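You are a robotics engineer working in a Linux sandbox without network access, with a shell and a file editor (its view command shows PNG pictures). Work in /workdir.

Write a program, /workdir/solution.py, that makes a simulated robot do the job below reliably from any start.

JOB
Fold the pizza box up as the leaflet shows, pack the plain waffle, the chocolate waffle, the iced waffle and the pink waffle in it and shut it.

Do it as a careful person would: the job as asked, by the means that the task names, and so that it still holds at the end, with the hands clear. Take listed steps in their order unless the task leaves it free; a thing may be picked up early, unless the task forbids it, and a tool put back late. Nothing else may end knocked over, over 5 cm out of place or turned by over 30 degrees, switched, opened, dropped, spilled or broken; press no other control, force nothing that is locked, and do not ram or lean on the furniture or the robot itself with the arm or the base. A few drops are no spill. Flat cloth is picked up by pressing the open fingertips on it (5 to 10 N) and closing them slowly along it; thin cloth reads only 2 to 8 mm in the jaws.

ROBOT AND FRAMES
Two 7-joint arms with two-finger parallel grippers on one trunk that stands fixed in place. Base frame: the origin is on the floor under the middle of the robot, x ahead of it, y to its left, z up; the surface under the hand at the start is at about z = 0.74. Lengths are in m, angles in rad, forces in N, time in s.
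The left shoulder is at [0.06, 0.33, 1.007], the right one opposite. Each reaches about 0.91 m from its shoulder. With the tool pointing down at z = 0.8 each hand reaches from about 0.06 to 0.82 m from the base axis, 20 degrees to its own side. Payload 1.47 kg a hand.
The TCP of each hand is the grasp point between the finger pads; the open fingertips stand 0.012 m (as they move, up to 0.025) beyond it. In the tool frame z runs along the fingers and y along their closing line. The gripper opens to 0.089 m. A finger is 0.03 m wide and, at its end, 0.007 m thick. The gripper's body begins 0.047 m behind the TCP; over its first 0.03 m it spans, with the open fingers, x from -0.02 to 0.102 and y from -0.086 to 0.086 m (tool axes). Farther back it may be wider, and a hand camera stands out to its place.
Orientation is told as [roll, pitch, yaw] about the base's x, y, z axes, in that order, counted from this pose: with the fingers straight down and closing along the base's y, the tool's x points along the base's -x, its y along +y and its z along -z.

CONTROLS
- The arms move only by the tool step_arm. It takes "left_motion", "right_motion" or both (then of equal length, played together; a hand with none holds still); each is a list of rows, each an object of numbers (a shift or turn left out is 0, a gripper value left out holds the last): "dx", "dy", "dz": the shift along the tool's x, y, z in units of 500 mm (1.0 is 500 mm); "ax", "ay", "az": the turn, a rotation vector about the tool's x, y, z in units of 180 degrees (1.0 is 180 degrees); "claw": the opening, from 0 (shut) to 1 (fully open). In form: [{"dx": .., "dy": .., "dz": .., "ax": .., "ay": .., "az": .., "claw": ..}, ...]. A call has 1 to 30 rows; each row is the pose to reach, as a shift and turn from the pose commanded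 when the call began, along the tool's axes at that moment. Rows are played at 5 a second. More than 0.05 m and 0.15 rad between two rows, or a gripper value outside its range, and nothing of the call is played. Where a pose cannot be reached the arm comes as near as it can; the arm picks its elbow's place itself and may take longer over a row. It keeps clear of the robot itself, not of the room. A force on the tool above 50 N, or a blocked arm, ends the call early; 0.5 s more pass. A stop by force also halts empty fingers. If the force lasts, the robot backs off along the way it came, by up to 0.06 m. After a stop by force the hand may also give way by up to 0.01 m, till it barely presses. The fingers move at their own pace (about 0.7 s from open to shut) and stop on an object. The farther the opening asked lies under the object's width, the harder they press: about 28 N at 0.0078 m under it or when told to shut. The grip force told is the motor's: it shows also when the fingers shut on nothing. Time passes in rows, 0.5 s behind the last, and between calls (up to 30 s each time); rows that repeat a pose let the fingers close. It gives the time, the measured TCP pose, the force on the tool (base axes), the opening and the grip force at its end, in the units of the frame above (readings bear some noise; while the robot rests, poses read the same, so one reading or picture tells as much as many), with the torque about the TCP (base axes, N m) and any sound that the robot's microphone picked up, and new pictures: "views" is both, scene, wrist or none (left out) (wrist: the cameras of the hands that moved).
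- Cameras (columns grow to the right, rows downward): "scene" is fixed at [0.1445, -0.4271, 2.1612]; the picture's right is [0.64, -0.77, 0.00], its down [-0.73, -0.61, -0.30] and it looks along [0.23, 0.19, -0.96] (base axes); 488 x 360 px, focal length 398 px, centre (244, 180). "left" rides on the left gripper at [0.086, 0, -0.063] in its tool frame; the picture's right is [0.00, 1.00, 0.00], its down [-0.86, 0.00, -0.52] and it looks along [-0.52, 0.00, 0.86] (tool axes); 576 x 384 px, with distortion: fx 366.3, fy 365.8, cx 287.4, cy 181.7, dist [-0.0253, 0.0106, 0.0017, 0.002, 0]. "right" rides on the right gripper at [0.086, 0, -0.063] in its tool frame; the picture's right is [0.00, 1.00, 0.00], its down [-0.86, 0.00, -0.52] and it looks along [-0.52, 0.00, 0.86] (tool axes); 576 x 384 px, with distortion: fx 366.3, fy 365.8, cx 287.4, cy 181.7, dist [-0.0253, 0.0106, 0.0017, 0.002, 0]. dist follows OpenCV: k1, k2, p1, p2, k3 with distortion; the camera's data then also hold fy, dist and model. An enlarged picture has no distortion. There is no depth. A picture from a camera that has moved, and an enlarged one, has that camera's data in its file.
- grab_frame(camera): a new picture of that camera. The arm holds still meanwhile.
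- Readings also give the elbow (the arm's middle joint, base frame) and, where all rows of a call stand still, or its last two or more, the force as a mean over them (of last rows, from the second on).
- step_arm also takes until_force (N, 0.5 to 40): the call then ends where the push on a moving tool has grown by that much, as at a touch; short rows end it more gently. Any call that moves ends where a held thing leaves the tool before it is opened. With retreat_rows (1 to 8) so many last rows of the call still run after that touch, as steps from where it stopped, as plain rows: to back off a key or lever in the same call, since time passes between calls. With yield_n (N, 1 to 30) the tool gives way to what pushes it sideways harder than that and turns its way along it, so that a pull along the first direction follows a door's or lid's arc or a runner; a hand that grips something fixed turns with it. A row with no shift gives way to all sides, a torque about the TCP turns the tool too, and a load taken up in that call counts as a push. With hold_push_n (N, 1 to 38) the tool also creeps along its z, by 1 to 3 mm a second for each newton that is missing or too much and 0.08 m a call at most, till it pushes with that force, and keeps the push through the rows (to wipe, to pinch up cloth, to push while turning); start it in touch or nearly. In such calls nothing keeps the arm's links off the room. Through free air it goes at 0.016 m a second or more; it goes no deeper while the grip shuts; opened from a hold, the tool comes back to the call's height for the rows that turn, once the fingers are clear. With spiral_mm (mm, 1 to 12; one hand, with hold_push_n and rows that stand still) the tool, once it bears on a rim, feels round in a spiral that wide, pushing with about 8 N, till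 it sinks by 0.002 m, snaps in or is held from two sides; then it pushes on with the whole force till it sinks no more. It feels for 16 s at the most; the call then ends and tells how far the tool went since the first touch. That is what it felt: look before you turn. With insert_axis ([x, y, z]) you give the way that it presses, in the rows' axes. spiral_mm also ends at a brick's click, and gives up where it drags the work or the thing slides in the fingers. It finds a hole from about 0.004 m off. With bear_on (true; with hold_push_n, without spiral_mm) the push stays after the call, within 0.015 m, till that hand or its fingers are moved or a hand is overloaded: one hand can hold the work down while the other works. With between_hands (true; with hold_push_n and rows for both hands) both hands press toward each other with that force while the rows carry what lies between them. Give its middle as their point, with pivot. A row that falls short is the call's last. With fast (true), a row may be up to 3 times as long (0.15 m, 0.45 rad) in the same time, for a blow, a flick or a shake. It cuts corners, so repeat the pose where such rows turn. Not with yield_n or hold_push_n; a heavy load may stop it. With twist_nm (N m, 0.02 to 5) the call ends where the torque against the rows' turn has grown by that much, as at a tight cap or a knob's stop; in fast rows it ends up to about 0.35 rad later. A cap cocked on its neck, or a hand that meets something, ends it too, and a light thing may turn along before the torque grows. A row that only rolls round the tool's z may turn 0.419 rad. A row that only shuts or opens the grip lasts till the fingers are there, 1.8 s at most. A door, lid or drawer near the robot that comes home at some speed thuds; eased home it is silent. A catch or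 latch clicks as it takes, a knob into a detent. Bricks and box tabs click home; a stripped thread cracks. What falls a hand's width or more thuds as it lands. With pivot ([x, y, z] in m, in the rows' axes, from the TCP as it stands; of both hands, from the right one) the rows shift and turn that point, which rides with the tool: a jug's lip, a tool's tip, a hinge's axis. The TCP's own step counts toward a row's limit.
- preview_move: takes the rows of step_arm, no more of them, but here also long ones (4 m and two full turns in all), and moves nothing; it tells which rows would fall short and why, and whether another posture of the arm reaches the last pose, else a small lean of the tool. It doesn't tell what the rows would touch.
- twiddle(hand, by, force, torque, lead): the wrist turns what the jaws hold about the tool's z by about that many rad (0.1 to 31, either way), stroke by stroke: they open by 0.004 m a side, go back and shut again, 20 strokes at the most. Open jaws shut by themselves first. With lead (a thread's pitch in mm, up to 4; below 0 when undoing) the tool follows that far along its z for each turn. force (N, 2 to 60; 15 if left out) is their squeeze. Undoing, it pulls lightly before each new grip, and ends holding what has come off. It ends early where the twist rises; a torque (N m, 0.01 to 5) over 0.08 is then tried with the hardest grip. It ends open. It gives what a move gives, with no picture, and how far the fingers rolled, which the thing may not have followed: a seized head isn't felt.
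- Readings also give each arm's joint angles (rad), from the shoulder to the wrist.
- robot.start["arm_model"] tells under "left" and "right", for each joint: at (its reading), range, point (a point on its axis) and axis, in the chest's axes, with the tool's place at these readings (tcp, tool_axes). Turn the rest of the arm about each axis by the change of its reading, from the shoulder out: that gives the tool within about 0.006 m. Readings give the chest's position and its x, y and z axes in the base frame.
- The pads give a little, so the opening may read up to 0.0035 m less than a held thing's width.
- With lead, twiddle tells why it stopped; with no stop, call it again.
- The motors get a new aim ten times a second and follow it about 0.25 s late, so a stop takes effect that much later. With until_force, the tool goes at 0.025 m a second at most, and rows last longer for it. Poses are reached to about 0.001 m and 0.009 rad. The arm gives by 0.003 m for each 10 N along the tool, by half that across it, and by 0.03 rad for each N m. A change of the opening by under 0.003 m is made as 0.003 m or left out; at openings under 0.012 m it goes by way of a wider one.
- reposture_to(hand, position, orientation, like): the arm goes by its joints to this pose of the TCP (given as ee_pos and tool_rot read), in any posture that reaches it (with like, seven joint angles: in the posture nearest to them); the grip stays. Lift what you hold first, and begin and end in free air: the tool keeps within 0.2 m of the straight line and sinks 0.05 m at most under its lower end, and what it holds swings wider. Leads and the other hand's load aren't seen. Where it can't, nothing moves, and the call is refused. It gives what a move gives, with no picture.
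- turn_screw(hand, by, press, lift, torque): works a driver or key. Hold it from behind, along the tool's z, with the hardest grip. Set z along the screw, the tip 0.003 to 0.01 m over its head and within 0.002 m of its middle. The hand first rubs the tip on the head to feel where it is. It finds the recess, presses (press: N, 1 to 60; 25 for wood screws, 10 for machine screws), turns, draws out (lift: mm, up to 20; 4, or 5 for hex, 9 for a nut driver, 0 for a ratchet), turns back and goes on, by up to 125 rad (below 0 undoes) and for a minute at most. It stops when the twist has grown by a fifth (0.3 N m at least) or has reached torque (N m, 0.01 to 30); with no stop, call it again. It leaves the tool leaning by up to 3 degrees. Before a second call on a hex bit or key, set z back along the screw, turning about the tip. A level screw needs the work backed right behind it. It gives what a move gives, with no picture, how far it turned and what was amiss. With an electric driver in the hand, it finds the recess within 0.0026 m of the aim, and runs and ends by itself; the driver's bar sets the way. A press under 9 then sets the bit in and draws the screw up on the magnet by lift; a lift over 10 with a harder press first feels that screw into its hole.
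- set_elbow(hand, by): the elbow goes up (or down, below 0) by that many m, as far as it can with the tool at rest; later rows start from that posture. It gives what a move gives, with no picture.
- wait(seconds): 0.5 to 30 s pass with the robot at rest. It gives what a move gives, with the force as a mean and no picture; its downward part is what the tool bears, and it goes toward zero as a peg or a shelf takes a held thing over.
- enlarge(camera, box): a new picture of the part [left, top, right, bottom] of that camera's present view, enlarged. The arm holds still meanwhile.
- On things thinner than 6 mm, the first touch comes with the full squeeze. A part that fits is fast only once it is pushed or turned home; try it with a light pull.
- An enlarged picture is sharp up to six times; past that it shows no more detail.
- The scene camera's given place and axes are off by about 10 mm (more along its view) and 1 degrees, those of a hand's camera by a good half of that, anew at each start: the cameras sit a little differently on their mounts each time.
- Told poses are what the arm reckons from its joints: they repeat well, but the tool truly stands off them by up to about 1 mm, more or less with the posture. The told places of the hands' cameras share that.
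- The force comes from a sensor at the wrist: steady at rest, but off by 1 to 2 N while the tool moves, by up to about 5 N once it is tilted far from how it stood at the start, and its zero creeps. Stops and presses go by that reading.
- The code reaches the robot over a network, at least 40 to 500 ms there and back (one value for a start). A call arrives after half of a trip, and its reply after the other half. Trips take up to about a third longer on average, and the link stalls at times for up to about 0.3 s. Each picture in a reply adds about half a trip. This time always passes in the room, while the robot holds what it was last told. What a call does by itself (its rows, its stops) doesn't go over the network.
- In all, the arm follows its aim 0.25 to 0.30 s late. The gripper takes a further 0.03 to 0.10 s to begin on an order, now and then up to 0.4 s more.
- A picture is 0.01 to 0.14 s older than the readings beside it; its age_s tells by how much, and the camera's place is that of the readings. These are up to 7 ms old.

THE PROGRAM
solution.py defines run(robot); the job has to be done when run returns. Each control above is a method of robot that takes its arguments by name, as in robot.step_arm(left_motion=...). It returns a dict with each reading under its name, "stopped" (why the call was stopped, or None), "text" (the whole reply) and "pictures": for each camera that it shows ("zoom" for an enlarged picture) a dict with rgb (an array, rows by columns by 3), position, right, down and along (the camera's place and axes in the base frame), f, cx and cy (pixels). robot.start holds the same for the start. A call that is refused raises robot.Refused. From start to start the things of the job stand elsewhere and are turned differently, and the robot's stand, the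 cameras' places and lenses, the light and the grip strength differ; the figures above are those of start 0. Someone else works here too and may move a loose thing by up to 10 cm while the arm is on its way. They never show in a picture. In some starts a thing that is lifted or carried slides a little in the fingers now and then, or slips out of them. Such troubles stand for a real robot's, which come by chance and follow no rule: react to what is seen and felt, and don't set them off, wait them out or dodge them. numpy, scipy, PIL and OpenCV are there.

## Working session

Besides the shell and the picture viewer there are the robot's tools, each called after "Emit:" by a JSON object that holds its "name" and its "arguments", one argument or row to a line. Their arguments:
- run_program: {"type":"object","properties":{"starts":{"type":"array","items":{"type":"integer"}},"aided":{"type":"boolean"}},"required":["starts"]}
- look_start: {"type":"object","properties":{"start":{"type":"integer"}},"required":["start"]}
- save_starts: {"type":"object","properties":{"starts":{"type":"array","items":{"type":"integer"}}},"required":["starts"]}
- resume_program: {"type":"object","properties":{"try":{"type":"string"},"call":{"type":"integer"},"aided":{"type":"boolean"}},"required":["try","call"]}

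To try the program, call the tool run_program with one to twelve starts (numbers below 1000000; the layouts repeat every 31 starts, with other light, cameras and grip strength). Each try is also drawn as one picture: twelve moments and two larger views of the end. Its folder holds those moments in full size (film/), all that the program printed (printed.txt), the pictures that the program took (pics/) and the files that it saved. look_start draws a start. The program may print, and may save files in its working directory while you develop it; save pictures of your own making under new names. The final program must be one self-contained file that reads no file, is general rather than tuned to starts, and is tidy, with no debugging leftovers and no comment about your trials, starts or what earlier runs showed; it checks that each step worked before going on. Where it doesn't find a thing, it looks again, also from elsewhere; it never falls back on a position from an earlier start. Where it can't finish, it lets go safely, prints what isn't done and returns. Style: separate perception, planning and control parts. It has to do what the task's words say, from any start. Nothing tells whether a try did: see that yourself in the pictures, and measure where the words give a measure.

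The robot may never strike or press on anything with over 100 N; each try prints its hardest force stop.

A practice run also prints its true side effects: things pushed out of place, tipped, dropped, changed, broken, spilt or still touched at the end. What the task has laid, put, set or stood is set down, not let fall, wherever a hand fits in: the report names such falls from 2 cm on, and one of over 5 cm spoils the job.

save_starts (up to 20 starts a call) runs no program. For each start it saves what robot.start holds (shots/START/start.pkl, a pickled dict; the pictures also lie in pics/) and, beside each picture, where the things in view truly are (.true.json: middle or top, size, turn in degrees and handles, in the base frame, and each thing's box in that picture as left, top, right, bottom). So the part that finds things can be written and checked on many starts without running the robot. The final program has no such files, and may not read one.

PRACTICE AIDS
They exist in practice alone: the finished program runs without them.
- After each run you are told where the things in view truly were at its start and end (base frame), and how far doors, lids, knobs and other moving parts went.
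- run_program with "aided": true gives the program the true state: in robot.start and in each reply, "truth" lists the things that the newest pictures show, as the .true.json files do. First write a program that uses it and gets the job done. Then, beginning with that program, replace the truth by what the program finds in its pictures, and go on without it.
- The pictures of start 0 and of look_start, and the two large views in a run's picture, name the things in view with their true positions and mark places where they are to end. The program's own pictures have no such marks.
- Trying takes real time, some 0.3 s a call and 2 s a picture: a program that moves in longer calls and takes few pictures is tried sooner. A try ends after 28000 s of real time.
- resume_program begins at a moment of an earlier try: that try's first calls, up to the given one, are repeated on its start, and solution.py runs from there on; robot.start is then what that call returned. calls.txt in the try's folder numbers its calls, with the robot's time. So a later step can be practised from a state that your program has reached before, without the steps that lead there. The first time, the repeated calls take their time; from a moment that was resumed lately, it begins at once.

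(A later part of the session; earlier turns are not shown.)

```bash
cd /workdir; cat src/c_perception.py
```

```text
# ====================================================================== perception

@dataclass
class Calibration:
    """What is known of a camera: its mounting error (a shift and a turn in its own axes), and how it shows the wood."""
    mount: np.ndarray = field(default_factory=lambda: np.zeros(6))
    wood_colour: np.ndarray = field(default_factory=lambda: vec(164, 84, 62))


class View:
    """A picture and its camera."""
    # Against the table's wood, as logarithms: green over red, blue over green, brightness.
    TINTS = {"wood": (0, 0, 0), "plain": (0.24, -0.58, 0.03), "chocolate": (0.2, -0.03, -0.84), "iced": (0.57, 0.12, 0.67),
             "pink": (0.12, 0.23, 0.35), "board": (0.52, 0.14, -0.23), "card": (0.4, -0.22, 0.41), "finger": (0.55, 0.2, -1.2)}

    def __init__(self, camera, picture, calibration):
        self.camera, self.calibration = camera, calibration
        self.rgb = np.asarray(picture["rgb"], np.float32)
        self.told_place = np.array(picture["position"]) * 1000
        self.told_axes = Rotation.from_matrix(np.column_stack([picture[key] for key in ("right", "down", "along")])).as_matrix()
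        self.focal = vec(picture["f"], picture.get("fy", picture["f"]))
        self.centre = vec(picture["cx"], picture["cy"]) - 0.5
        self.lens = picture.get("dist", np.zeros(5))
        red, green, blue = np.moveaxis(cv2.GaussianBlur(self.rgb, (0, 0), 0.8) + 1, 2, 0)
        self.wood = (green < 0.62 * red) & (green > 0.25 * red) & (blue > 0.55 * green) & (blue < green) & (red > 40)
        self.card = (green > 0.63 * red) & (green < 0.93 * red) & (blue > 0.42 * green) & (blue < 0.76 * green) & (red > 55)
        self.dark = np.maximum(red, green) < 55
        if self.wood.mean() > 0.15:
            calibration.wood_colour = np.median(self.rgb[self.wood], axis=0)
        self.wood_colour = calibration.wood_colour

    def project(self, points, mount=None):
        """The pixels of points in the robot's frame; far outside the picture for those out of sight."""
        mount = self.calibration.mount if mount is None else mount
        seen = ((points - self.told_place) @ self.told_axes - mount[:3]) @ turn_by(mount[3:])
        depth = np.maximum(seen[..., 2], 1.0)
        x, y = np.clip(seen[..., 0] / depth, -3, 3), np.clip(seen[..., 1] / depth, -3, 3)
        k1, k2, p1, p2, k3 = self.lens
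        square = np.minimum(x * x + y * y, 1.5)
        radial = 1 + square * (k1 + square * (k2 + square * k3))
        bent = np.stack([x * radial + 2 * p1 * x * y + p2 * (square + 2 * x * x),
                         y * radial + 2 * p2 * x * y + p1 * (square + 2 * y * y)], axis=-1)
        return bent * self.focal + self.centre

    def inside(self, pixels, margin=0):
        size = vec(*self.rgb.shape[1::-1])
        return np.all((pixels >= margin) & (pixels <= size - 1 - margin), axis=-1)

    @staticmethod
    def sample(image, pixels):
        """The image's values at an array of pixels (rows, columns, 2); zero outside."""
        return cv2.remap(image.astype(np.float32), pixels.astype(np.float32), None, cv2.INTER_LINEAR)

    def silhouette(self, polygons):
        mask = np.zeros(self.rgb.shape[:2], np.uint8)
        for polygon in polygons:
            cv2.fillPoly(mask, [np.round(self.project(polygon) * 16).astype(np.int32)], 1, shift=4)
        return mask

    def cardness(self):
        """A mix of the colours that is zero on the wood and on grey, and grows with the share of card."""
        weights = np.cross(self.wood_colour, np.ones(3))
        return self.rgb @ (weights / weights[1]).astype(np.float32)

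    def nearest_tint(self, colours, names):
        """For each colour, the number of the name whose tint is most like it."""
        red, green, blue = np.moveaxis(np.log((colours + 8) / (self.wood_colour + 8)), -1, 0)
        tint = np.stack([green - red, blue - green, (red + green + blue) / 3], axis=-1)
        return np.argmin([np.linalg.norm((tint - self.TINTS[name]) * (1, 1, 0.35), axis=-1) for name in names], axis=0)

    def tints(self, grid, height):
        """For each known tint, the cells of a level plane that show it."""
        pixels = self.project(grid.points(height))
        colours = cv2.GaussianBlur(self.sample(cv2.GaussianBlur(self.rgb, (0, 0), 1), pixels), (0, 0), 3 / grid.cell)
        nearest = self.nearest_tint(colours, self.TINTS)
        return {name: (nearest == i) & self.inside(pixels) for i, name in enumerate(self.TINTS)}

    def relief(self, grid, height):
        """The fine light and shade on a level plane, scaled to its own contrast."""
        def blurred(image, width):
            return cv2.GaussianBlur(image, (0, 0), width / grid.cell)

        level = np.log(self.sample(self.rgb.mean(axis=2), self.project(grid.points(height))) + 8)
        detail = blurred(level, 1) - blurred(level, 5)
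        return detail / np.sqrt(blurred(detail ** 2, 5) + 0.03 ** 2)


@dataclass(frozen=True)
class Grid:
    """Square cells on a level plane: rows along x, columns along y."""
    x: float
    y: float
    rows: int
    columns: int
    cell: float

    @classmethod
    def around(cls, point, reach, cell):
        count = int(2 * reach / cell) + 1
        return cls(point[0] - reach, point[1] - reach, count, count, cell)

    def points(self, height=0.0):
        rows, columns = np.mgrid[:self.rows, :self.columns]
        return np.dstack([self.x + rows * self.cell, self.y + columns * self.cell, np.full(rows.shape, TABLE_Z + height)])

    def index(self, points):
        return (points[..., :2] - (self.x, self.y)) / self.cell

    def lookup(self, image, points):
        rows, columns = np.moveaxis(np.round(self.index(points)).astype(int), -1, 0)
        return image[np.clip(rows, 0, self.rows - 1), np.clip(columns, 0, self.columns - 1)]

    def mask(self, polygons):
        mask = np.zeros((self.rows, self.columns), np.uint8)
        for polygon in polygons:
            cv2.fillPoly(mask, [np.round(self.index(polygon)[:, ::-1] * 16).astype(np.int32)], 1, shift=4)
        return mask


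TABLE_GRID = Grid(100.0, -950.0, 276, 426, 4.0)


def best_match(grid, layers, pattern, reach, turns, within=np.inf):
    """The frame in which the stamps `pattern(grid, frame)` agree best with the layers, and the share that agrees.

    With `within`, only frames that near to the grid's middle count.
    """
    stamp_grid = Grid.around(ZERO, round(reach / grid.cell) * grid.cell, grid.cell)
    cells = grid.points()
    allowed = np.linalg.norm(cells - cells.mean(axis=(0, 1)), axis=2) <= within
    best = (-np.inf, None)
    for turn in turns:
        stamps = np.array(pattern(stamp_grid, Frame(0, 0, turn)), np.float32)
        score = sum(cv2.filter2D(layer.astype(np.float32), -1, stamp, borderType=cv2.BORDER_CONSTANT) for layer, stamp in zip(layers, stamps))
        score = np.where(allowed, score / stamps.clip(0).sum(), -np.inf)
        place = np.unravel_index(np.argmax(score), score.shape)
        if score[place] > best[0]:
            best = (score[place], Frame(*cells[place][:2], turn))
    return best[1], best[0]


def search_box(views, folds, turn):
    """Roughly where the box is, from the patch that it covers on the table, if it is turned by about `turn`."""
    evidence = np.zeros((TABLE_GRID.rows, TABLE_GRID.columns), np.float32)
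    for view in views:
        pixels = view.project(TABLE_GRID.points())
        evidence += view.sample(view.card, pixels) - view.sample(view.wood, pixels)
    polygons = faces(folds)

    def pattern(grid, frame):
        mask = grid.mask([frame.outer(polygon) for polygon in polygons])
        return [1.7 * mask - 0.7 * ndimage.binary_dilation(mask, iterations=10)]

    return best_match(TABLE_GRID, [np.clip(evidence, -1, 1)], pattern, 460, turn + np.arange(-48, 49, 4))[0]


class Rim:
    """Points of the box's outline in one view, and where the picture shows them."""
    SAMPLES = {name: along_outline(panel.outline, 5.0) for name, panel in PANELS.items()}

    def __init__(self, view, frame, folds, search):
        self.view = view
        placed = placements(folds)
        mask = view.silhouette([frame.outer(polygon) for polygon in faces(folds)])
        found = [self._outer_points(name, frame, placed[name], mask, side) for name in PANELS for side in (1, -1)]
        self.names, self.flat, pixels, self.normals = (np.concatenate(part) for part in zip(*found))
        self.expected = self.names
        shift, clear = self._edges(pixels, search) if len(pixels) else (np.zeros(0), np.zeros(0, bool))
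        self.targets = (pixels + self.normals * shift[:, None])[clear]
        self.names, self.flat, self.normals = self.names[clear], self.flat[clear], self.normals[clear]

    def _outer_points(self, name, frame, placement, mask, side):
        def shown(flat):
            return self.view.project(frame.outer(flat @ placement[0].T + placement[1]))

        points, directions = self.SAMPLES[name]
        under, over = at_height(points, 0), at_height(points, CARD)
        tangents = shown(at_height(points + directions, CARD)) - shown(over)
        normals = side * tangents[:, ::-1] * (1, -1) / (np.linalg.norm(tangents, axis=1, keepdims=True) + 1e-9)
        flat = np.where((((shown(over) - shown(under)) * normals).sum(axis=1) > 0)[:, None], over, under)
        pixels = shown(flat)
        covered = self.view.sample(mask, pixels[:, None] + normals[:, None] * vec(-3, 1.8, 5)[:, None])
        keep = (covered[:, 0] > 0.9) & (covered[:, 1] < 0.4) & (covered[:, 2] < 0.1) & self.view.inside(pixels, 8)
        return np.full(keep.sum(), name, object), flat[keep], pixels[keep], normals[keep]

    def _edges(self, pixels, search):
        """How far along each normal the card ends, and whether that edge is clear to see."""
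        view, gap = self.view, 6
        offsets = np.arange(-search - gap / 2, search + gap / 2 + 0.1, 0.5)
        path = pixels[:, None] + self.normals[:, None] * offsets[:, None]
        level = view.sample(view.cardness(), path)
        card = view.sample(view.card, path)
        backdrop = view.sample(~view.card & ~view.dark, path)
        inner, outer = level[:, :-2 * gap], level[:, 2 * gap:]
        clear = (card[:, :-2 * gap] > 0.5) & (backdrop[:, 2 * gap:] > 0.5) & (inner > 1.8 * outer)
        slope = level[:, gap - 2:-gap - 2] - level[:, gap + 2:2 - gap]
        best = np.argmax(slope * clear * (1 - 0.3 * np.abs(offsets[gap:-gap]) / search), axis=1)
        rows = np.arange(len(pixels))
        window = level[rows[:, None], best[:, None] + np.arange(2 * gap + 1)]
        share = np.clip((window - window[:, -1:]) / np.maximum(window[:, :1] - window[:, -1:], 1e-3), 0, 1)
        return offsets[best] + 0.5 * (share.sum(axis=1) - 0.5), clear[rows, best]

    def misses(self, frame, placed, mount):
        points = np.empty_like(self.flat)
        for name in set(self.names):
            own = self.names == name
            points[own] = self.flat[own] @ placed[name][0].T + placed[name][1]
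        return ((self.view.project(frame.outer(points), mount) - self.targets) * self.normals).sum(axis=1)


@dataclass(frozen=True)
class Sighting:
    """Where the box stands, how it is folded, and how well that fits the pictures."""
    frame: Frame
    folds: dict
    agreement: float = 0.0


def fit_box(views, frame, folds, loose=(), cameras=(), searches=(14, 7, 3, 2)):
    """Fits the box's outline to the views: its frame, the `loose` creases and the mounts of `cameras`."""
    calibrations, expected = {view.camera: view.calibration for view in views}, dict(folds)
    spread = np.r_[50, 50, 10, np.full(len(loose), 8.0), np.tile(vec(6, 6, 8, 0.7, 0.7, 0.7), len(cameras))]
    prior = np.r_[frame.x, frame.y, frame.turn, [expected.get(name, 0.0) for name in loose], np.zeros(6 * len(cameras))]
    values = np.r_[prior[:3 + len(loose)], np.ravel([calibrations[camera].mount for camera in cameras])]

    def unpack(values):
        mounts = dict(zip(cameras, values[3 + len(loose):].reshape(-1, 6)))
        return Frame(*values[:3]), {**expected, **dict(zip(loose, values[3:]))}, mounts

    def misses(values):
        frame, folds, mounts = unpack(values)
        placed = placements(folds)
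        return np.concatenate([rim.misses(frame, placed, mounts.get(rim.view.camera)) for rim in rims])

    for search in searches:
        frame, folds, _ = unpack(values)
        rims = [Rim(view, frame, folds, search) for view in views]
        for _ in range(4):
            miss = misses(values)
            slopes = np.column_stack([(misses(values + step) - miss) * 1e3 for step in np.diag(spread * 1e-3)])
            weights = 0.25 / (1 + (miss / (0.25 * search)) ** 2) ** 2
            normal = slopes.T @ (slopes * weights[:, None]) + np.eye(len(values))
            values = values - spread * np.linalg.solve(normal, slopes.T @ (weights * miss) + (values - prior) / spread)
        for camera, mount in unpack(values)[2].items():
            calibrations[camera].mount = mount
    agreement = (np.abs(misses(values)) < 1.2).sum() / max(150, sum(len(rim.expected) for rim in rims))
    return Sighting(*unpack(values)[:2], agreement)


def likeliest(views, sightings):
    """Of several sightings, the one whose outline takes in the most card and the least else; the earlier, if in doubt."""
    worth = {"card": 1.0, "plain": 1.0, "chocolate": 0.0, "finger": 0.0, "board": -0.3, "iced": -0.5, "pink": -0.5, "wood": -1.0}
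    weights = [vec(*worth.values())[view.nearest_tint(cv2.GaussianBlur(view.rgb, (0, 0), 1), worth)] * ~view.dark for view in views]

    def score(seen):
        polygons = [seen.frame.outer(polygon) for polygon in faces(seen.folds)]
        return sum((view.silhouette(polygons) * weight).sum() for view, weight in zip(views, weights))

    return sightings[int(np.argmax([score(seen) - 3 * rank for rank, seen in enumerate(sightings)]))]


def rib_stamp(grid, frame):
    """The light and shade of a waffle's top."""
    places = frame.inner(grid.points())[..., :2]
    on_top = np.all(np.abs(places) < vec(WAFFLE_WIDTH, WAFFLE_LENGTH) / 2 - 1, axis=2)
    return -np.cos(2 * np.pi * places / POCKET_PITCH).sum(axis=2) * on_top


def waffle_masks(name, grid, frame):
    """The cells of a waffle's coated part, of its bare end and of a ring around it."""
    whole, end, around = (grid.mask([frame.outer(rectangle(*size))]).astype(float) for size in (
        (WAFFLE_WIDTH, WAFFLE_LENGTH), (WAFFLE_WIDTH, 18, 30), (WAFFLE_WIDTH + 24, WAFFLE_LENGTH + 24)))
    bare = whole * end * (name != "plain")
    return whole - bare, bare, around - whole


@dataclass(frozen=True)
class Waffle:
    """Where a waffle lies, how high its underside is over the table, and the view in which that was seen."""
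    frame: Frame
    floor: float
    view: View = None

    def propped(self, floor):
        """Where it is if it lies at that height instead, on the same line of sight."""
        sight = self.view.told_place - self.frame.outer(UP * (self.floor + WAFFLE_HEIGHT))
        return Waffle(Frame(*(self.frame.origin + sight * (floor - self.floor) / sight[2])[:2], self.frame.turn), floor)


def in_sight(view, points, box):
    """Which points lie in the picture, and not behind a wall of the box."""
    def in_box(points):
        return np.abs(box.inner(points)[..., :2] + (0, 3)).max(axis=-1) < 100

    at_rim = points + (view.told_place - points) * (TABLE_Z + WALL + 2 - points[..., 2:]).clip(0) / (view.told_place[2] - points[..., 2:])
    return view.inside(view.project(points)) & (in_box(at_rim) == in_box(points))


def on_ribs(view, frame, height, turns):
    """The frame nearby that lies best on the ribs."""
    grid = Grid.around(frame.origin, 62, 1.0)
    return best_match(grid, [view.relief(grid, height)], lambda grid, frame: [rib_stamp(grid, frame)], 48, frame.turn + turns, within=7)[0]


def on_pockets(view, frame, height, box):
    """Shifts the frame by whole pockets to where it has one at every place, and no gap for a row.

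    Also gives how clearly those show, the share of them that is in sight, and the colour of the middle rows.
    """
    def means(values):
        return values.reshape(5, 8, 9, 8, -1).mean(axis=(1, 3))

    def fit(window):
        weakest_row, weakest_column = crosswise[window].mean(axis=0).min(), clearness[window].mean(axis=1).min()
        return clearness[window].mean() + weakest_row + 0.25 * weakest_column

    phases = np.moveaxis(np.mgrid[-20:20, -36:36] + 0.5, 0, 2) / 8
    points = frame.outer(phases * POCKET_PITCH @ np.eye(2, 3) + UP * height)
    colours = view.sample(cv2.GaussianBlur(view.rgb, (0, 0), 0.8), view.project(points))
    depths = means(-np.log(colours.mean(axis=2, keepdims=True) + 8) * np.cos(2 * np.pi * phases))
    shown = means(in_sight(view, points, box))
    ribs = np.where(shown > 0.7, np.clip(depths / 0.06, 0, 1), 0.6)
    crosswise, clearness = ribs[..., 0], ribs.min(axis=2)
    best = max((np.s_[u:u + 3, v:v + 5] for u in range(3) for v in range(5)), key=fit)
    shift = vec(best[0].start - 1, best[1].start - 2) * POCKET_PITCH
    colour = means(colours)[best][:, 1:4].mean(axis=(0, 1))
    return frame.place(Frame(*shift, 0)), clearness[best].mean(), shown[best].mean(), colour


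def find_waffle(view, name, near, reach, box, floor=None):
    """The waffle, if the view shows all of it, with its colour and its pockets, within `reach` of `near`."""
    def pattern(grid, frame):
        coated, bare, ring = waffle_masks(name, grid, frame)
        return [coated, -bare - 0.6 * ring, bare, -coated - bare, rib_stamp(grid, frame)]

    grid, height = Grid.around(near, reach + 60, 2.0), WAFFLE_HEIGHT + (CARD if floor is None else floor)
    shown = in_sight(view, grid.points(height), box)
    tints = {key: cells & shown for key, cells in view.tints(grid, height - 3).items()}
    coat = tints[name] | (tints["board"] | tints["finger"]) & (name == "chocolate")
    ground = (tints["wood"] | tints["card"] | tints["board"]) & ~coat
    frame, _ = best_match(grid, [coat, tints[name], tints["plain"], ground, view.relief(grid, height) * shown], pattern, 66,
                          range(0, 180 if name == "plain" else 360, 5))
    if floor is None:
        ring = waffle_masks(name, grid, frame)[2] > 0
        on_table = tints["wood"][ring].sum() > tints["board"][ring].sum()
        floor = CARD if np.abs(box.inner(frame.origin)).max() < HALF_WIDTH else 0.0 if on_table else BOARD_HEIGHT
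    height = floor + WAFFLE_HEIGHT
    frame, clearness, share, colour = on_pockets(view, on_ribs(view, frame, height, np.arange(-6, 6.1, 2)), height, box)
    if clearness < 0.38 or share < 0.85 or WAFFLES[view.nearest_tint(colour, WAFFLES)] != name:
        return None
    return Waffle(on_ribs(view, frame, height, np.arange(-2, 2.1, 1)), floor, view)


def drift(waffle, view):
    """How far along its length the waffle has gone between the view that it was found in and this one."""
    def strip(view, reach):
        u, v = np.mgrid[-18:19, -reach:reach + 1]
        pixels = view.project(waffle.frame.outer(np.dstack([u, v, np.full(u.shape, waffle.floor + WAFFLE_HEIGHT)])))
        level = np.log(view.sample(cv2.GaussianBlur(view.rgb, (0, 0), 1.5), pixels) + 8)
        grey = level.mean(axis=2)
        return np.dstack([grey - cv2.GaussianBlur(grey, (0, 0), 8), 1.5 * (level - grey[..., None])]), view.inside(pixels).all(axis=0)

    def likeness(shift):
        part = slice(shift + 40, shift + 141)
        both = shown_before & shown_now[part]
        if both.sum() < 35:
            return -1.0
        a, b = (values - values.mean(axis=(0, 1)) for values in (before[:, both], now[:, part][:, both]))
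        return (a * b).sum() / (np.linalg.norm(a) * np.linalg.norm(b) + 1e-9)

    (before, shown_before), (now, shown_now) = strip(waffle.view, 50), strip(view, 90)
    return max(sorted(range(-40, 41), key=abs), key=likeness)


class Room:
    """The table and what else stands on it, as signed distances on TABLE_GRID."""

    def __init__(self, views, box):
        grid = TABLE_GRID
        ahead = grid.points()[..., 0]
        wood, top = np.zeros((2, *ahead.shape), bool)
        for view in views:
            shown = (view.sample(view.wood, view.project(grid.points())) > 0.5) & ~view.tints(grid, 0)["board"]
            shown = ndimage.binary_opening(shown, iterations=2)
            may_be_table_front = (view.told_place[0] < ahead) & (ahead < 470)
            wood, top = wood | shown, top | shown & ~may_be_table_front
        blank = ndimage.binary_dilation(grid.mask([box.frame.outer(polygon) for polygon in faces(box.folds)]), iterations=2)
        parts, _ = ndimage.label(wood | blank)
        wood &= parts == grid.lookup(parts, box.frame.origin)
        cells = grid.points()[wood & top][:, :2].astype(np.float32)
        table = grid.mask([cv2.convexHull(cells)[:, 0]]) > 0
        self.right_end = float(cells[:, 1].min())
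        self.within_table = -self._distance(table)
        self.board, self.board_match = self.search_board(views, grid)
        self.place_board(self.board)
        patches, _ = ndimage.label(ndimage.binary_opening(
            table & ~wood & ~blank & (self.from_board > 22) & (ahead > cells[:, 0].min() + 150), iterations=4))
        tall = (patches > 0) & (np.bincount(patches.ravel())[patches] > (120 / grid.cell) ** 2)
        self.from_stand = self._distance(np.maximum.accumulate(tall, axis=0))

    @staticmethod
    def search_board(views, grid):
        """The waffles' board: a dark grey rectangle with wood around it."""
        tints = [view.tints(grid, BOARD_HEIGHT) for view in views]
        grey, wood = (np.clip(sum(tint[name].astype(int) - tint[other] for tint in tints), 0, 1)
                      for name, other in (("board", "wood"), ("wood", "board")))

        def pattern(grid, frame):
            inner, whole, around = (grid.mask([frame.outer(rectangle(BOARD_WIDTH + more, BOARD_LENGTH + more))]).astype(float)
                                    for more in (-40, 0, 40))
            return [2 * whole - inner - around, around - 2 * whole]

        return best_match(grid, [grey, wood], pattern, 192, range(0, 180, 4))

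    def place_board(self, frame):
        self.board = frame
        self.from_board = self._distance(TABLE_GRID.mask([frame.outer(rectangle(BOARD_WIDTH, BOARD_LENGTH))]) > 0)

    def clearance(self, points):
        """How far each point stays from the board with its waffles, from the leaning stand and from the table's right end."""
        height = points[..., 2] - TABLE_Z
        return np.minimum.reduce([np.maximum(TABLE_GRID.lookup(self.from_board, points), height - 30) - 8,
                                  TABLE_GRID.lookup(self.from_stand, points) + 0.45 * height - 15, points[..., 1] - self.right_end - 15])

    @staticmethod
    def _distance(mask):
        if not mask.any():
            return np.full(mask.shape, 1000.0)
        return (ndimage.distance_transform_edt(~mask) - ndimage.distance_transform_edt(mask)) * TABLE_GRID.cell
```

```bash
cd /workdir; sed -n 1,330p src/d_planning.py
```

```text
# ======================================================================== planning

SHOULDER = {"left": vec(60, 330, 1007), "right": vec(60, -330, 1007)}
EASY_SPAN = {"left": 445, "right": 275}
BRACING_REACH = 730.0
TIP, TIP_HALF_WIDTH, TIP_HALF_THICKNESS = 25.3, 15.5, 6.3
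TIP_MIDDLE = vec(0, 0, TIP)
EYE = vec(86, 0, -63)
EYE_AXES = np.column_stack([V, unit([-0.856, 0, -0.517]), unit([-0.517, 0, 0.856])])


def hand_parts(gap):
    """The hand as boxes in tool axes: (lowest corner, highest corner)."""
    half, tip = gap / 2, fingertip(gap)
    parts = [((-14, -52 - 0.39 * gap, -70), (14, 52 + 0.39 * gap, tip - 60)),
             ((-38, -52, -160), (38, 52, -47)), ((-57, -16, -120), (-33, 16, -80)),
             ((76, -18, -97), (111, 18, -64)), ((38, -10, -125), (90, 10, -90)), ((-48, -48, -300), (48, 48, -160))]
    for thickness, start, end in ((6.3, 8, 0), (13, 46, 8), (36, 60, 46)):
        parts += [((-15.5, half, tip - start), (15.5, half + thickness, tip - end)),
                  ((-15.5, -half - thickness, tip - start), (15.5, -half, tip - end))]
    return np.array(parts, float)


def hand_points(way, spacing):
    """Points all over the hand."""
    clouds = [np.stack(np.meshgrid(*[np.linspace(a, b, int(np.ceil((b - a) / spacing)) + 1) for a, b in zip(low, high)]), -1).reshape(-1, 3)
              for low, high in hand_parts(way.gap)]
    return np.concatenate(clouds) @ way.axes.T + way.tcp


def wrist_span(hand, tcp, along):
    """How far the wrist is from the shoulder."""
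    flange = tcp - 247 * along - SHOULDER[hand]
    axial = (flange * along).sum(axis=-1)
    radial = np.sqrt(np.maximum((flange ** 2).sum(axis=-1) - axial ** 2, 0))
    return np.hypot(axial, radial - 76)


def spare_reach(hand, tcp, along, least=215.0):
    """By how much the wrist stays within the span that the arm can give it, and out of the other arm's way."""
    span = wrist_span(hand, tcp, along)
    across = np.linalg.norm((tcp - 247 * along - SHOULDER[OTHER[hand]])[..., :2], axis=-1)
    return np.minimum.reduce([640 - span, span - least, across - 310])


def viewing(eye, target, top, gap=0.0):
    """The way that has the hand's camera at `eye`, looking at `target` with `top` upward in the picture."""
    along = unit(target - eye)
    down = unit(along * (top @ along) - top)
    return Way(eye, np.column_stack([np.cross(down, along), down, along]) @ EYE_AXES.T, EYE, gap)


def watching(hand, target, top, height=380.0, aside=ZERO, gap=0.0):
    """The hand's camera above `target`, or as nearly above it as the arm is at ease."""
    outward = unit((target - SHOULDER[hand]) * (1, 1, 0))
    ways = [viewing(target + aside + UP * height + outward * shift, target, top, gap) for shift in sorted(range(-480, 240, 30), key=abs)]
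    return max(ways, key=lambda way: min(spare_reach(hand, way.tcp, way.axes[:, 2], EASY_SPAN[hand]), 25))


def resting(hand):
    return watching(hand, vec(500, SIDE[hand] * 440, TABLE_Z), U, 450)


def lean_and_roll(hand, way):
    """The tool's lean as a rotation vector in the upright tool's axes, and how far its camera is turned from pointing away from the shoulder."""
    across = np.cross(-UP, way.axes[:, 2])
    sine = np.linalg.norm(across)
    lean = across / max(sine, 1e-9) * np.degrees(np.arctan2(sine, -way.axes[2, 2]))
    upright = turn_by(-lean) @ way.axes
    return lean @ upright, wrap(angle_of(upright[:, 0]) - angle_of(way.tcp - SHOULDER[hand]))


def raised(way, height):
    return way.about(ZERO).lifted(max(0.0, TABLE_Z + height - way.tcp[2]))


def within_reach(hand, way):
    """The way, drawn in toward the shoulder if the arm would be stretched."""
    excess = max(0.0, wrist_span(hand, way.tcp, way.axes[:, 2]) - 622)
    return way.shifted(-1.15 * excess * unit((way.tcp - SHOULDER[hand]) * (1, 1, 0)))


def route(hand, here, goal, height):
    """Up to `height` over the table, across and down, with the wrist rolling the way that its stops allow."""
    start, end = raised(here, height), raised(goal, height)
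    (first_lean, first_roll), (last_lean, last_roll) = lean_and_roll(hand, start), lean_and_roll(hand, end)
    count = int(max(abs(last_roll - first_roll) / 40, np.linalg.norm(last_lean - first_lean) / 15, np.linalg.norm(end.point - start.point) / 130)) + 1
    ways = [start]
    for share in np.arange(1, count + 1) / count:
        way = start.toward(end, share)
        camera_side = vec(*heading(angle_of(way.point - SHOULDER[hand]) + first_roll + (last_roll - first_roll) * share), 0)
        ways.append(way.but(axes=tool_axes(-UP, camera_side) @ turn_by(first_lean + (last_lean - first_lean) * share)))
    return [within_reach(hand, way) for way in ways] + [goal]


@dataclass(frozen=True)
class Stroke:
    """Ways for one or both hands, played in rows of `step` mm, with that share of the force in the pinning hand.

    At its end the finger may tell by feel where a cut edge is, may have to bear that edge, or the jaws may have to hold the card.
    """
    ways: dict
    step: float
    pinning: float = 1.0
    feels_edge: bool = False
    bears_edge: bool = False
    feels_card: bool = False


@dataclass(frozen=True)
class Step:
    """One fold: `worker` plays the strokes while the other hand pins the box down with `grip`.

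    A stretched arm can't brace hard, so a grip is best kept within `grip_reach` of its shoulder.
    The result is checked from over the box at `seen_from` along v; without that, the strokes have checked it by feel.
    A step that latches is done only when so many `clicks` have been heard; one that `settles` may be done though broken off.
    One that `snags` may only look done, and has failed if it has shoved the box along.
    """
    name: str
    worker: str
    grip: Way
    strokes: list
    result: dict
    seen_from: float = 0.0
    grip_reach: float = np.inf
    clicks: int = 0
    settles: bool = False
    snags: bool = False


def pin(hand, u, v, press, lean):
    """The fingertip pressed into the card, with the hand leaning to its own side and so out of the way."""
    toward = V * SIDE[hand]
    if lean > 36:
        return Way(vec(u, v, 0), leaning(lean, toward, -toward), vec(-TIP_HALF_WIDTH, 0, TIP), force=UP * press)
    return Way(vec(u, v, 0), leaning(lean, toward, U), vec(0, -SIDE[hand] * TIP_HALF_THICKNESS, TIP), force=UP * press)


class Hinged:
    """Ways for the narrow side of the right hand's shut fingers at a panel that is hinged on the table."""
    YIELD_MOMENT = 330.0

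    def __init__(self, crease, outward, width, camera_side, dodge=0):
        self.crease, self.outward, self.width = vec(*crease, 0), outward, width
        self.axes = turn_by(U * dodge) @ leaning(1, outward, camera_side)
        self.tip = vec(-(outward @ camera_side) * TIP_HALF_WIDTH, TIP_HALF_THICKNESS * (dodge > 0), TIP)

    def way(self, out, height, outward_force=0.0, upward_force=0.0):
        return Way(self.crease + self.outward * out + UP * height, self.axes, self.tip,
                   force=self.outward * outward_force + UP * upward_force)

    def arc(self, angle, radius, aside, edgewise=0.0, bending=0.0):
        along, across = heading(angle), heading(angle - 90)
        return self.way(*(radius * along + aside * across + (0, CARD / 2)), *(edgewise * along + bending * across))

    def meet(self, press):
        """Firmly down on the table beside the cut edge, so as not to ride up over it, and hard against that edge."""
        edge = self.width
        return [self.way(edge + 6, 0), self.way(edge + 6, 0, 0, 6), self.way(edge, 0, 3, 6),
                self.way(edge, 0, press / 2, 6), self.way(edge, 0, press, 4)]

    def lift(self, press, top):
        """Takes the edge up by friction, far enough for the finger to get under it afterwards."""
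        bending = self.YIELD_MOMENT / self.width
        return [self.arc(angle, self.width, 1.2, press, bending * min(angle / 18, 1)) for angle in (4, 10, 18, 27, 36, top)]

    def leave(self):
        return self.way(self.width + 6, self.width * 0.71)

    def on_face(self, angle, load):
        radius = self.width * np.interp(angle, (90, 120), (0.68, 0.88))
        return self.arc(angle, radius, CARD / 2, 0, load * np.interp(angle, (135, 140, 146, 155), (200, 400, 800, 1100)) / radius)

    def sweep(self, top):
        """From under the edge over to `top`, well past where the crease is to come to rest."""
        ways = [self.way(self.width - 2, 3)]
        for angle in (30, 45, 60, 75):
            cos, sin = heading(angle)
            ways.append(self.way(self.width * cos + 1.5 * sin, self.width * (sin - 0.3), 0.8 * self.YIELD_MOMENT / self.width))
        return ways + [self.on_face(angle, 1) for angle in (90, 105, 120, 135, 140, 146, 155, top) if 90 <= angle <= top]

    def retreat(self, top):
        return [self.on_face(angle, 0) for angle in (140, 120, 105, 90) if angle < top] + [self.way(self.width + 6, 30)]


def right_stroke(ways, step, **options):
    return Stroke({"right": ways}, step, **options)


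def tipping_up(panel, press, top=45, by_feel=False):
    """The strokes that leave a flat panel's edge standing off the table."""
    return [right_stroke([panel.way(panel.width + 6, 70), panel.way(panel.width + 6, 5)], 30),
            right_stroke(panel.meet(press), 4, feels_edge=True),
            right_stroke(panel.lift(press, top), 3, bears_edge=by_feel),
            right_stroke([panel.leave()], 5)]


def raise_panel(name, grip, lifted, swept, press, top, rest):
    """Tips a panel up and sweeps it over to `top`, from where it springs back to `rest`."""
    strokes = tipping_up(lifted, press) + [right_stroke([swept.way(swept.width + 6, 3)], 30), right_stroke(swept.sweep(top), 6),
                                           right_stroke(swept.retreat(top) + [swept.way(swept.width + 6, 70)], 14)]
    return Step(name, "right", grip, strokes, {name: rest}, grip.point[1], BRACING_REACH if lifted.outward[0] < 0 else np.inf)


SIGN = {"near": -1, "far": 1}


def side_step(which, lean):
    s = SIGN[which]
    step = raise_panel(which + " side", pin("left", 0, 50, 28, lean), Hinged((s * HALF_WIDTH, 24), s * U, WALL, U),
                       Hinged((s * HALF_WIDTH, -40), s * U, WALL, U, 8), 20, 163, 88)
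    return replace(step, result={**step.result, which + " front ear": -41, which + " back ear": -41})


def wing_step(which, lean):
    s = SIGN[which]
    return raise_panel(which + " wing", pin("left", min(s * 25, 0), -220, 27, lean), Hinged((s * LID_HALF_WIDTH, -250), s * U, WING, U),
                       Hinged((s * LID_HALF_WIDTH, -300), s * U, WING, U, 8), 21, 172, 98)


def lid_edge_step(lean):
    """Tips the flap up just enough for a finger to get under the lid; it is folded later, with the wings."""
    flap = Hinged((0, FLAP_CREASE), -V, FLAP, -V)
    strokes = tipping_up(flap, 20, 42, by_feel=True) + [right_stroke([flap.way(FLAP + 6, 70)], 30)]
    return Step("lid's edge", "right", pin("left", 0, -220, 25, lean), strokes, {"flap": 18}, None)


def ear_step(which, end, lean):
    """Swings an ear in round its upright crease, and then sets the side that it hangs on upright again.

    While a front ear passes its tab slot, the finger rubs upward and toward the crease, so that the ear can't dip into it.
    """
    s, t = SIGN[which], 1 if end == "front" else -1
    worker = "left" if t > 0 else "right"
    grip = pin("right", 0, -70, 22, 28) if t > 0 else pin("left", 0, 15, 22, 26)
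    axes = leaning(lean, unit([-1, t, 0]), U)
    finger = np.array([(x, y, z) for x in (-15.5, 15.5) for y, z in ((-8, 0), (8, 0), (-8, -30), (8, -30))]) @ axes.T

    def pushing(angle, clear=0):
        cos, sin = heading(angle)
        along, normal = vec(-s * sin, t * cos, 0), vec(s * cos, t * sin, 0)
        weights = np.exp(-(finger @ normal) / 4)
        radius = np.interp(angle, (60, 75, 90, 105, 126, 147), (50, 41, 27, 17, 30, 38)) if t > 0 else 38
        height = np.interp(angle, (45, 105, 147), (16, 28, 24)) if t > 0 else 22
        contact = vec(s * 103, t * EAR_CREASE, height) + radius * along + (CARD / 2 + clear) * normal
        return Way(contact - weights @ finger / weights.sum() * (1, 1, 0), axes, TIP_MIDDLE)

    def stroke(ways, step):
        return Stroke({worker: ways}, step)

    start = pushing(-45, 14)
    back = [pushing(angle) for angle in (141, 114, 87, 60)]
    strokes = [stroke([start.lifted(50), start], 30), stroke([pushing(angle) for angle in (*range(-45, 91, 15), 105, 126, 147, 168, 168)], 8),
               stroke(back + [back[-1].lifted(50)], 15)]
    if t > 0:
        nudge = Way(vec(s * (HALF_WIDTH - 3 + TIP_HALF_WIDTH), 70, 31), axes, TIP_MIDDLE)
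        beside = nudge.shifted(s * U * 28)
        strokes += [stroke([beside.lifted(40), beside], 30), stroke([nudge, nudge], 6), stroke([beside, beside.lifted(40)], 30)]
    return Step(f"{which} {end} ear", worker, grip, strokes, {f"{which} {end} ear": 90}, 30 if t > 0 else 15, snags=True)


def front_point(wall, top, inner, radius, aside):
    """(v, z) of a point on the inner wall, `radius` from its crease, for those three crease angles."""
    angle = wall + top + inner
    return vec(HALF_LENGTH, CARD / 2) + WALL * heading(wall) + WALL_TOP * heading(wall + top) + radius * heading(angle) + aside * heading(angle - 90)


def front_step():
    """Stands the front wall up, rolls its inner wall over the ears and presses the tabs into their slots."""
    grip = pin("right", 0, -70, 31, 36)

    def finger(place, edge, force=(0, 0), lean=1):
        return Way(vec(0, *place), leaning(lean, V, -V), vec(edge * TIP_HALF_WIDTH, 0, TIP), force=vec(0, *force))

    def stroke(ways, step, **options):
        return Stroke({"left": ways}, step, **options)

    def lifting(angle):
        top = min(angle / 2, 14 - max(angle - 28, 0) * 0.15)
        return finger(front_point(0, top, angle - top, INNER_WALL, 1.2), 1, 18 * heading(angle) + 6.6 * min(angle / 30, 1) * heading(angle - 90))

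    def under(wall, top, inner):
        place = front_point(wall, top, inner, INNER_WALL, 1.5) - 10 * heading(max(wall + top + inner, 72))
        return finger(place, 1, (2.5, -1.5), 20)

    def on(wall, top, inner, radius, press, lean, edge, direction):
        return finger(front_point(wall, top, inner, radius, 1.5), edge, press * heading(direction), lean)

    def on_top(height, press=0):
        return finger((101, height), 0, (0, press), 0)

    edge = INNER_CREASE + INNER_WALL
    return Step("front wall", "left", grip, [
        stroke([finger((edge + 6, 70), 1), finger((edge + 6, 5), 1)], 30),
        stroke([finger((edge + 6, 0), 1), finger((edge + 6, 0), 1, (0, 6)), finger((edge, 0), 1, (3, 6)),
                finger((edge, 0), 1, (9, 6)), finger((edge, 0), 1, (18, 4))], 4, feels_edge=True),
        stroke([lifting(angle) for angle in (4, 10, 18, 28, 38, 48, 57)], 3),
        stroke([finger((edge, 36), 1), finger((edge + 6, 20), 1, lean=8), finger((edge + 6, 7), 1, lean=8)], 8),
        stroke([finger((edge - 4, 7), 1, lean=8), under(4, 4, 26), under(8, 5, 31), under(18, 7, 36), under(30, 7, 38)], 5),
        stroke([on(48, 8, 38, 36, 2.5, 25, 1, 10), on(70, 8, 38, 36, 2.5, 25, 1, 20), on(91, 9, 38, 36, 3.5, 25, 1, 30)], 7),
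        stroke([on(91, 14, 49, 5.5, 14, 25, -1, 64), on(91, 20, 44, 5.5, 22, 25, -1, 65)], 3),
        stroke([on(91, 35, 36, 5.5, 20, 25, -1, 72), on(91, 50, 34, 5.5, 16, 22, -1, 85),
                on(91, 70, 33, 6, 14, 18, -1, 90), on(91, 88, 33, 7, 13, 14, -1, 90)], 2),
        stroke([on(91, 95, 40, 13, 11, 8, -1, 100), on(91, 98, 50, 22, 9, 2, -1, 118), on(91, 98, 58, 32, 6, -3, -1, 135),
                finger((80, 5), -1, (-6, 1), -5)], 3),
        stroke([finger((v, 5.5), -1, (-press, -0.25 * press), -5)
                for v, press in ((82, 12), (84, 17), (88, 21), (93, 22), (97, 22))], 1.2, pinning=0.78),
        stroke([finger((95, 5.5), -1, lean=-5), finger((90, 15), -1, lean=0), finger((90, 60), -1, lean=0), on_top(60)], 10),
        stroke([on_top(51.5), on_top(51.5, 32)], 3),
        stroke([on_top(52), on_top(75)], 10)], {"front wall": 90, "wall top": 90, "inner wall": 90}, -70, clicks=2)


def lid_point(wall, lid, radius, aside):
    """A point on the lid's middle line, `radius` from its crease, for those two crease angles."""
    place = vec(-HALF_LENGTH, CARD / 2) + WALL * heading(180 - wall) + radius * heading(180 - wall - lid) + aside * heading(270 - wall - lid)
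    return vec(0, *place)


def on_flap(wall, lid, gap=0.0, back=0.0, pull=0.0, lean=None):
    """The jaws round the flap, which serves as the lid's handle."""
    axes = leaning(-20 + 0.68 * (wall + lid) if lean is None else lean, V, U)
    return Way(lid_point(wall, lid, LID_LENGTH, 0), axes, vec(0, 0, 34 + back), gap, vec(0, *(-pull * heading(180 - wall - lid))))


def back_wall_step(lean):
    """Takes the lid by its edge and stands the back wall up. Then lays the lid down for the wings, folding the flap on the way."""
    def level(wall, lid, **options):
        return on_flap(wall, lid, lean=np.interp(wall + lid, (0, 97), (-lean, 38)), **options)

    def scooping(out, height):
```

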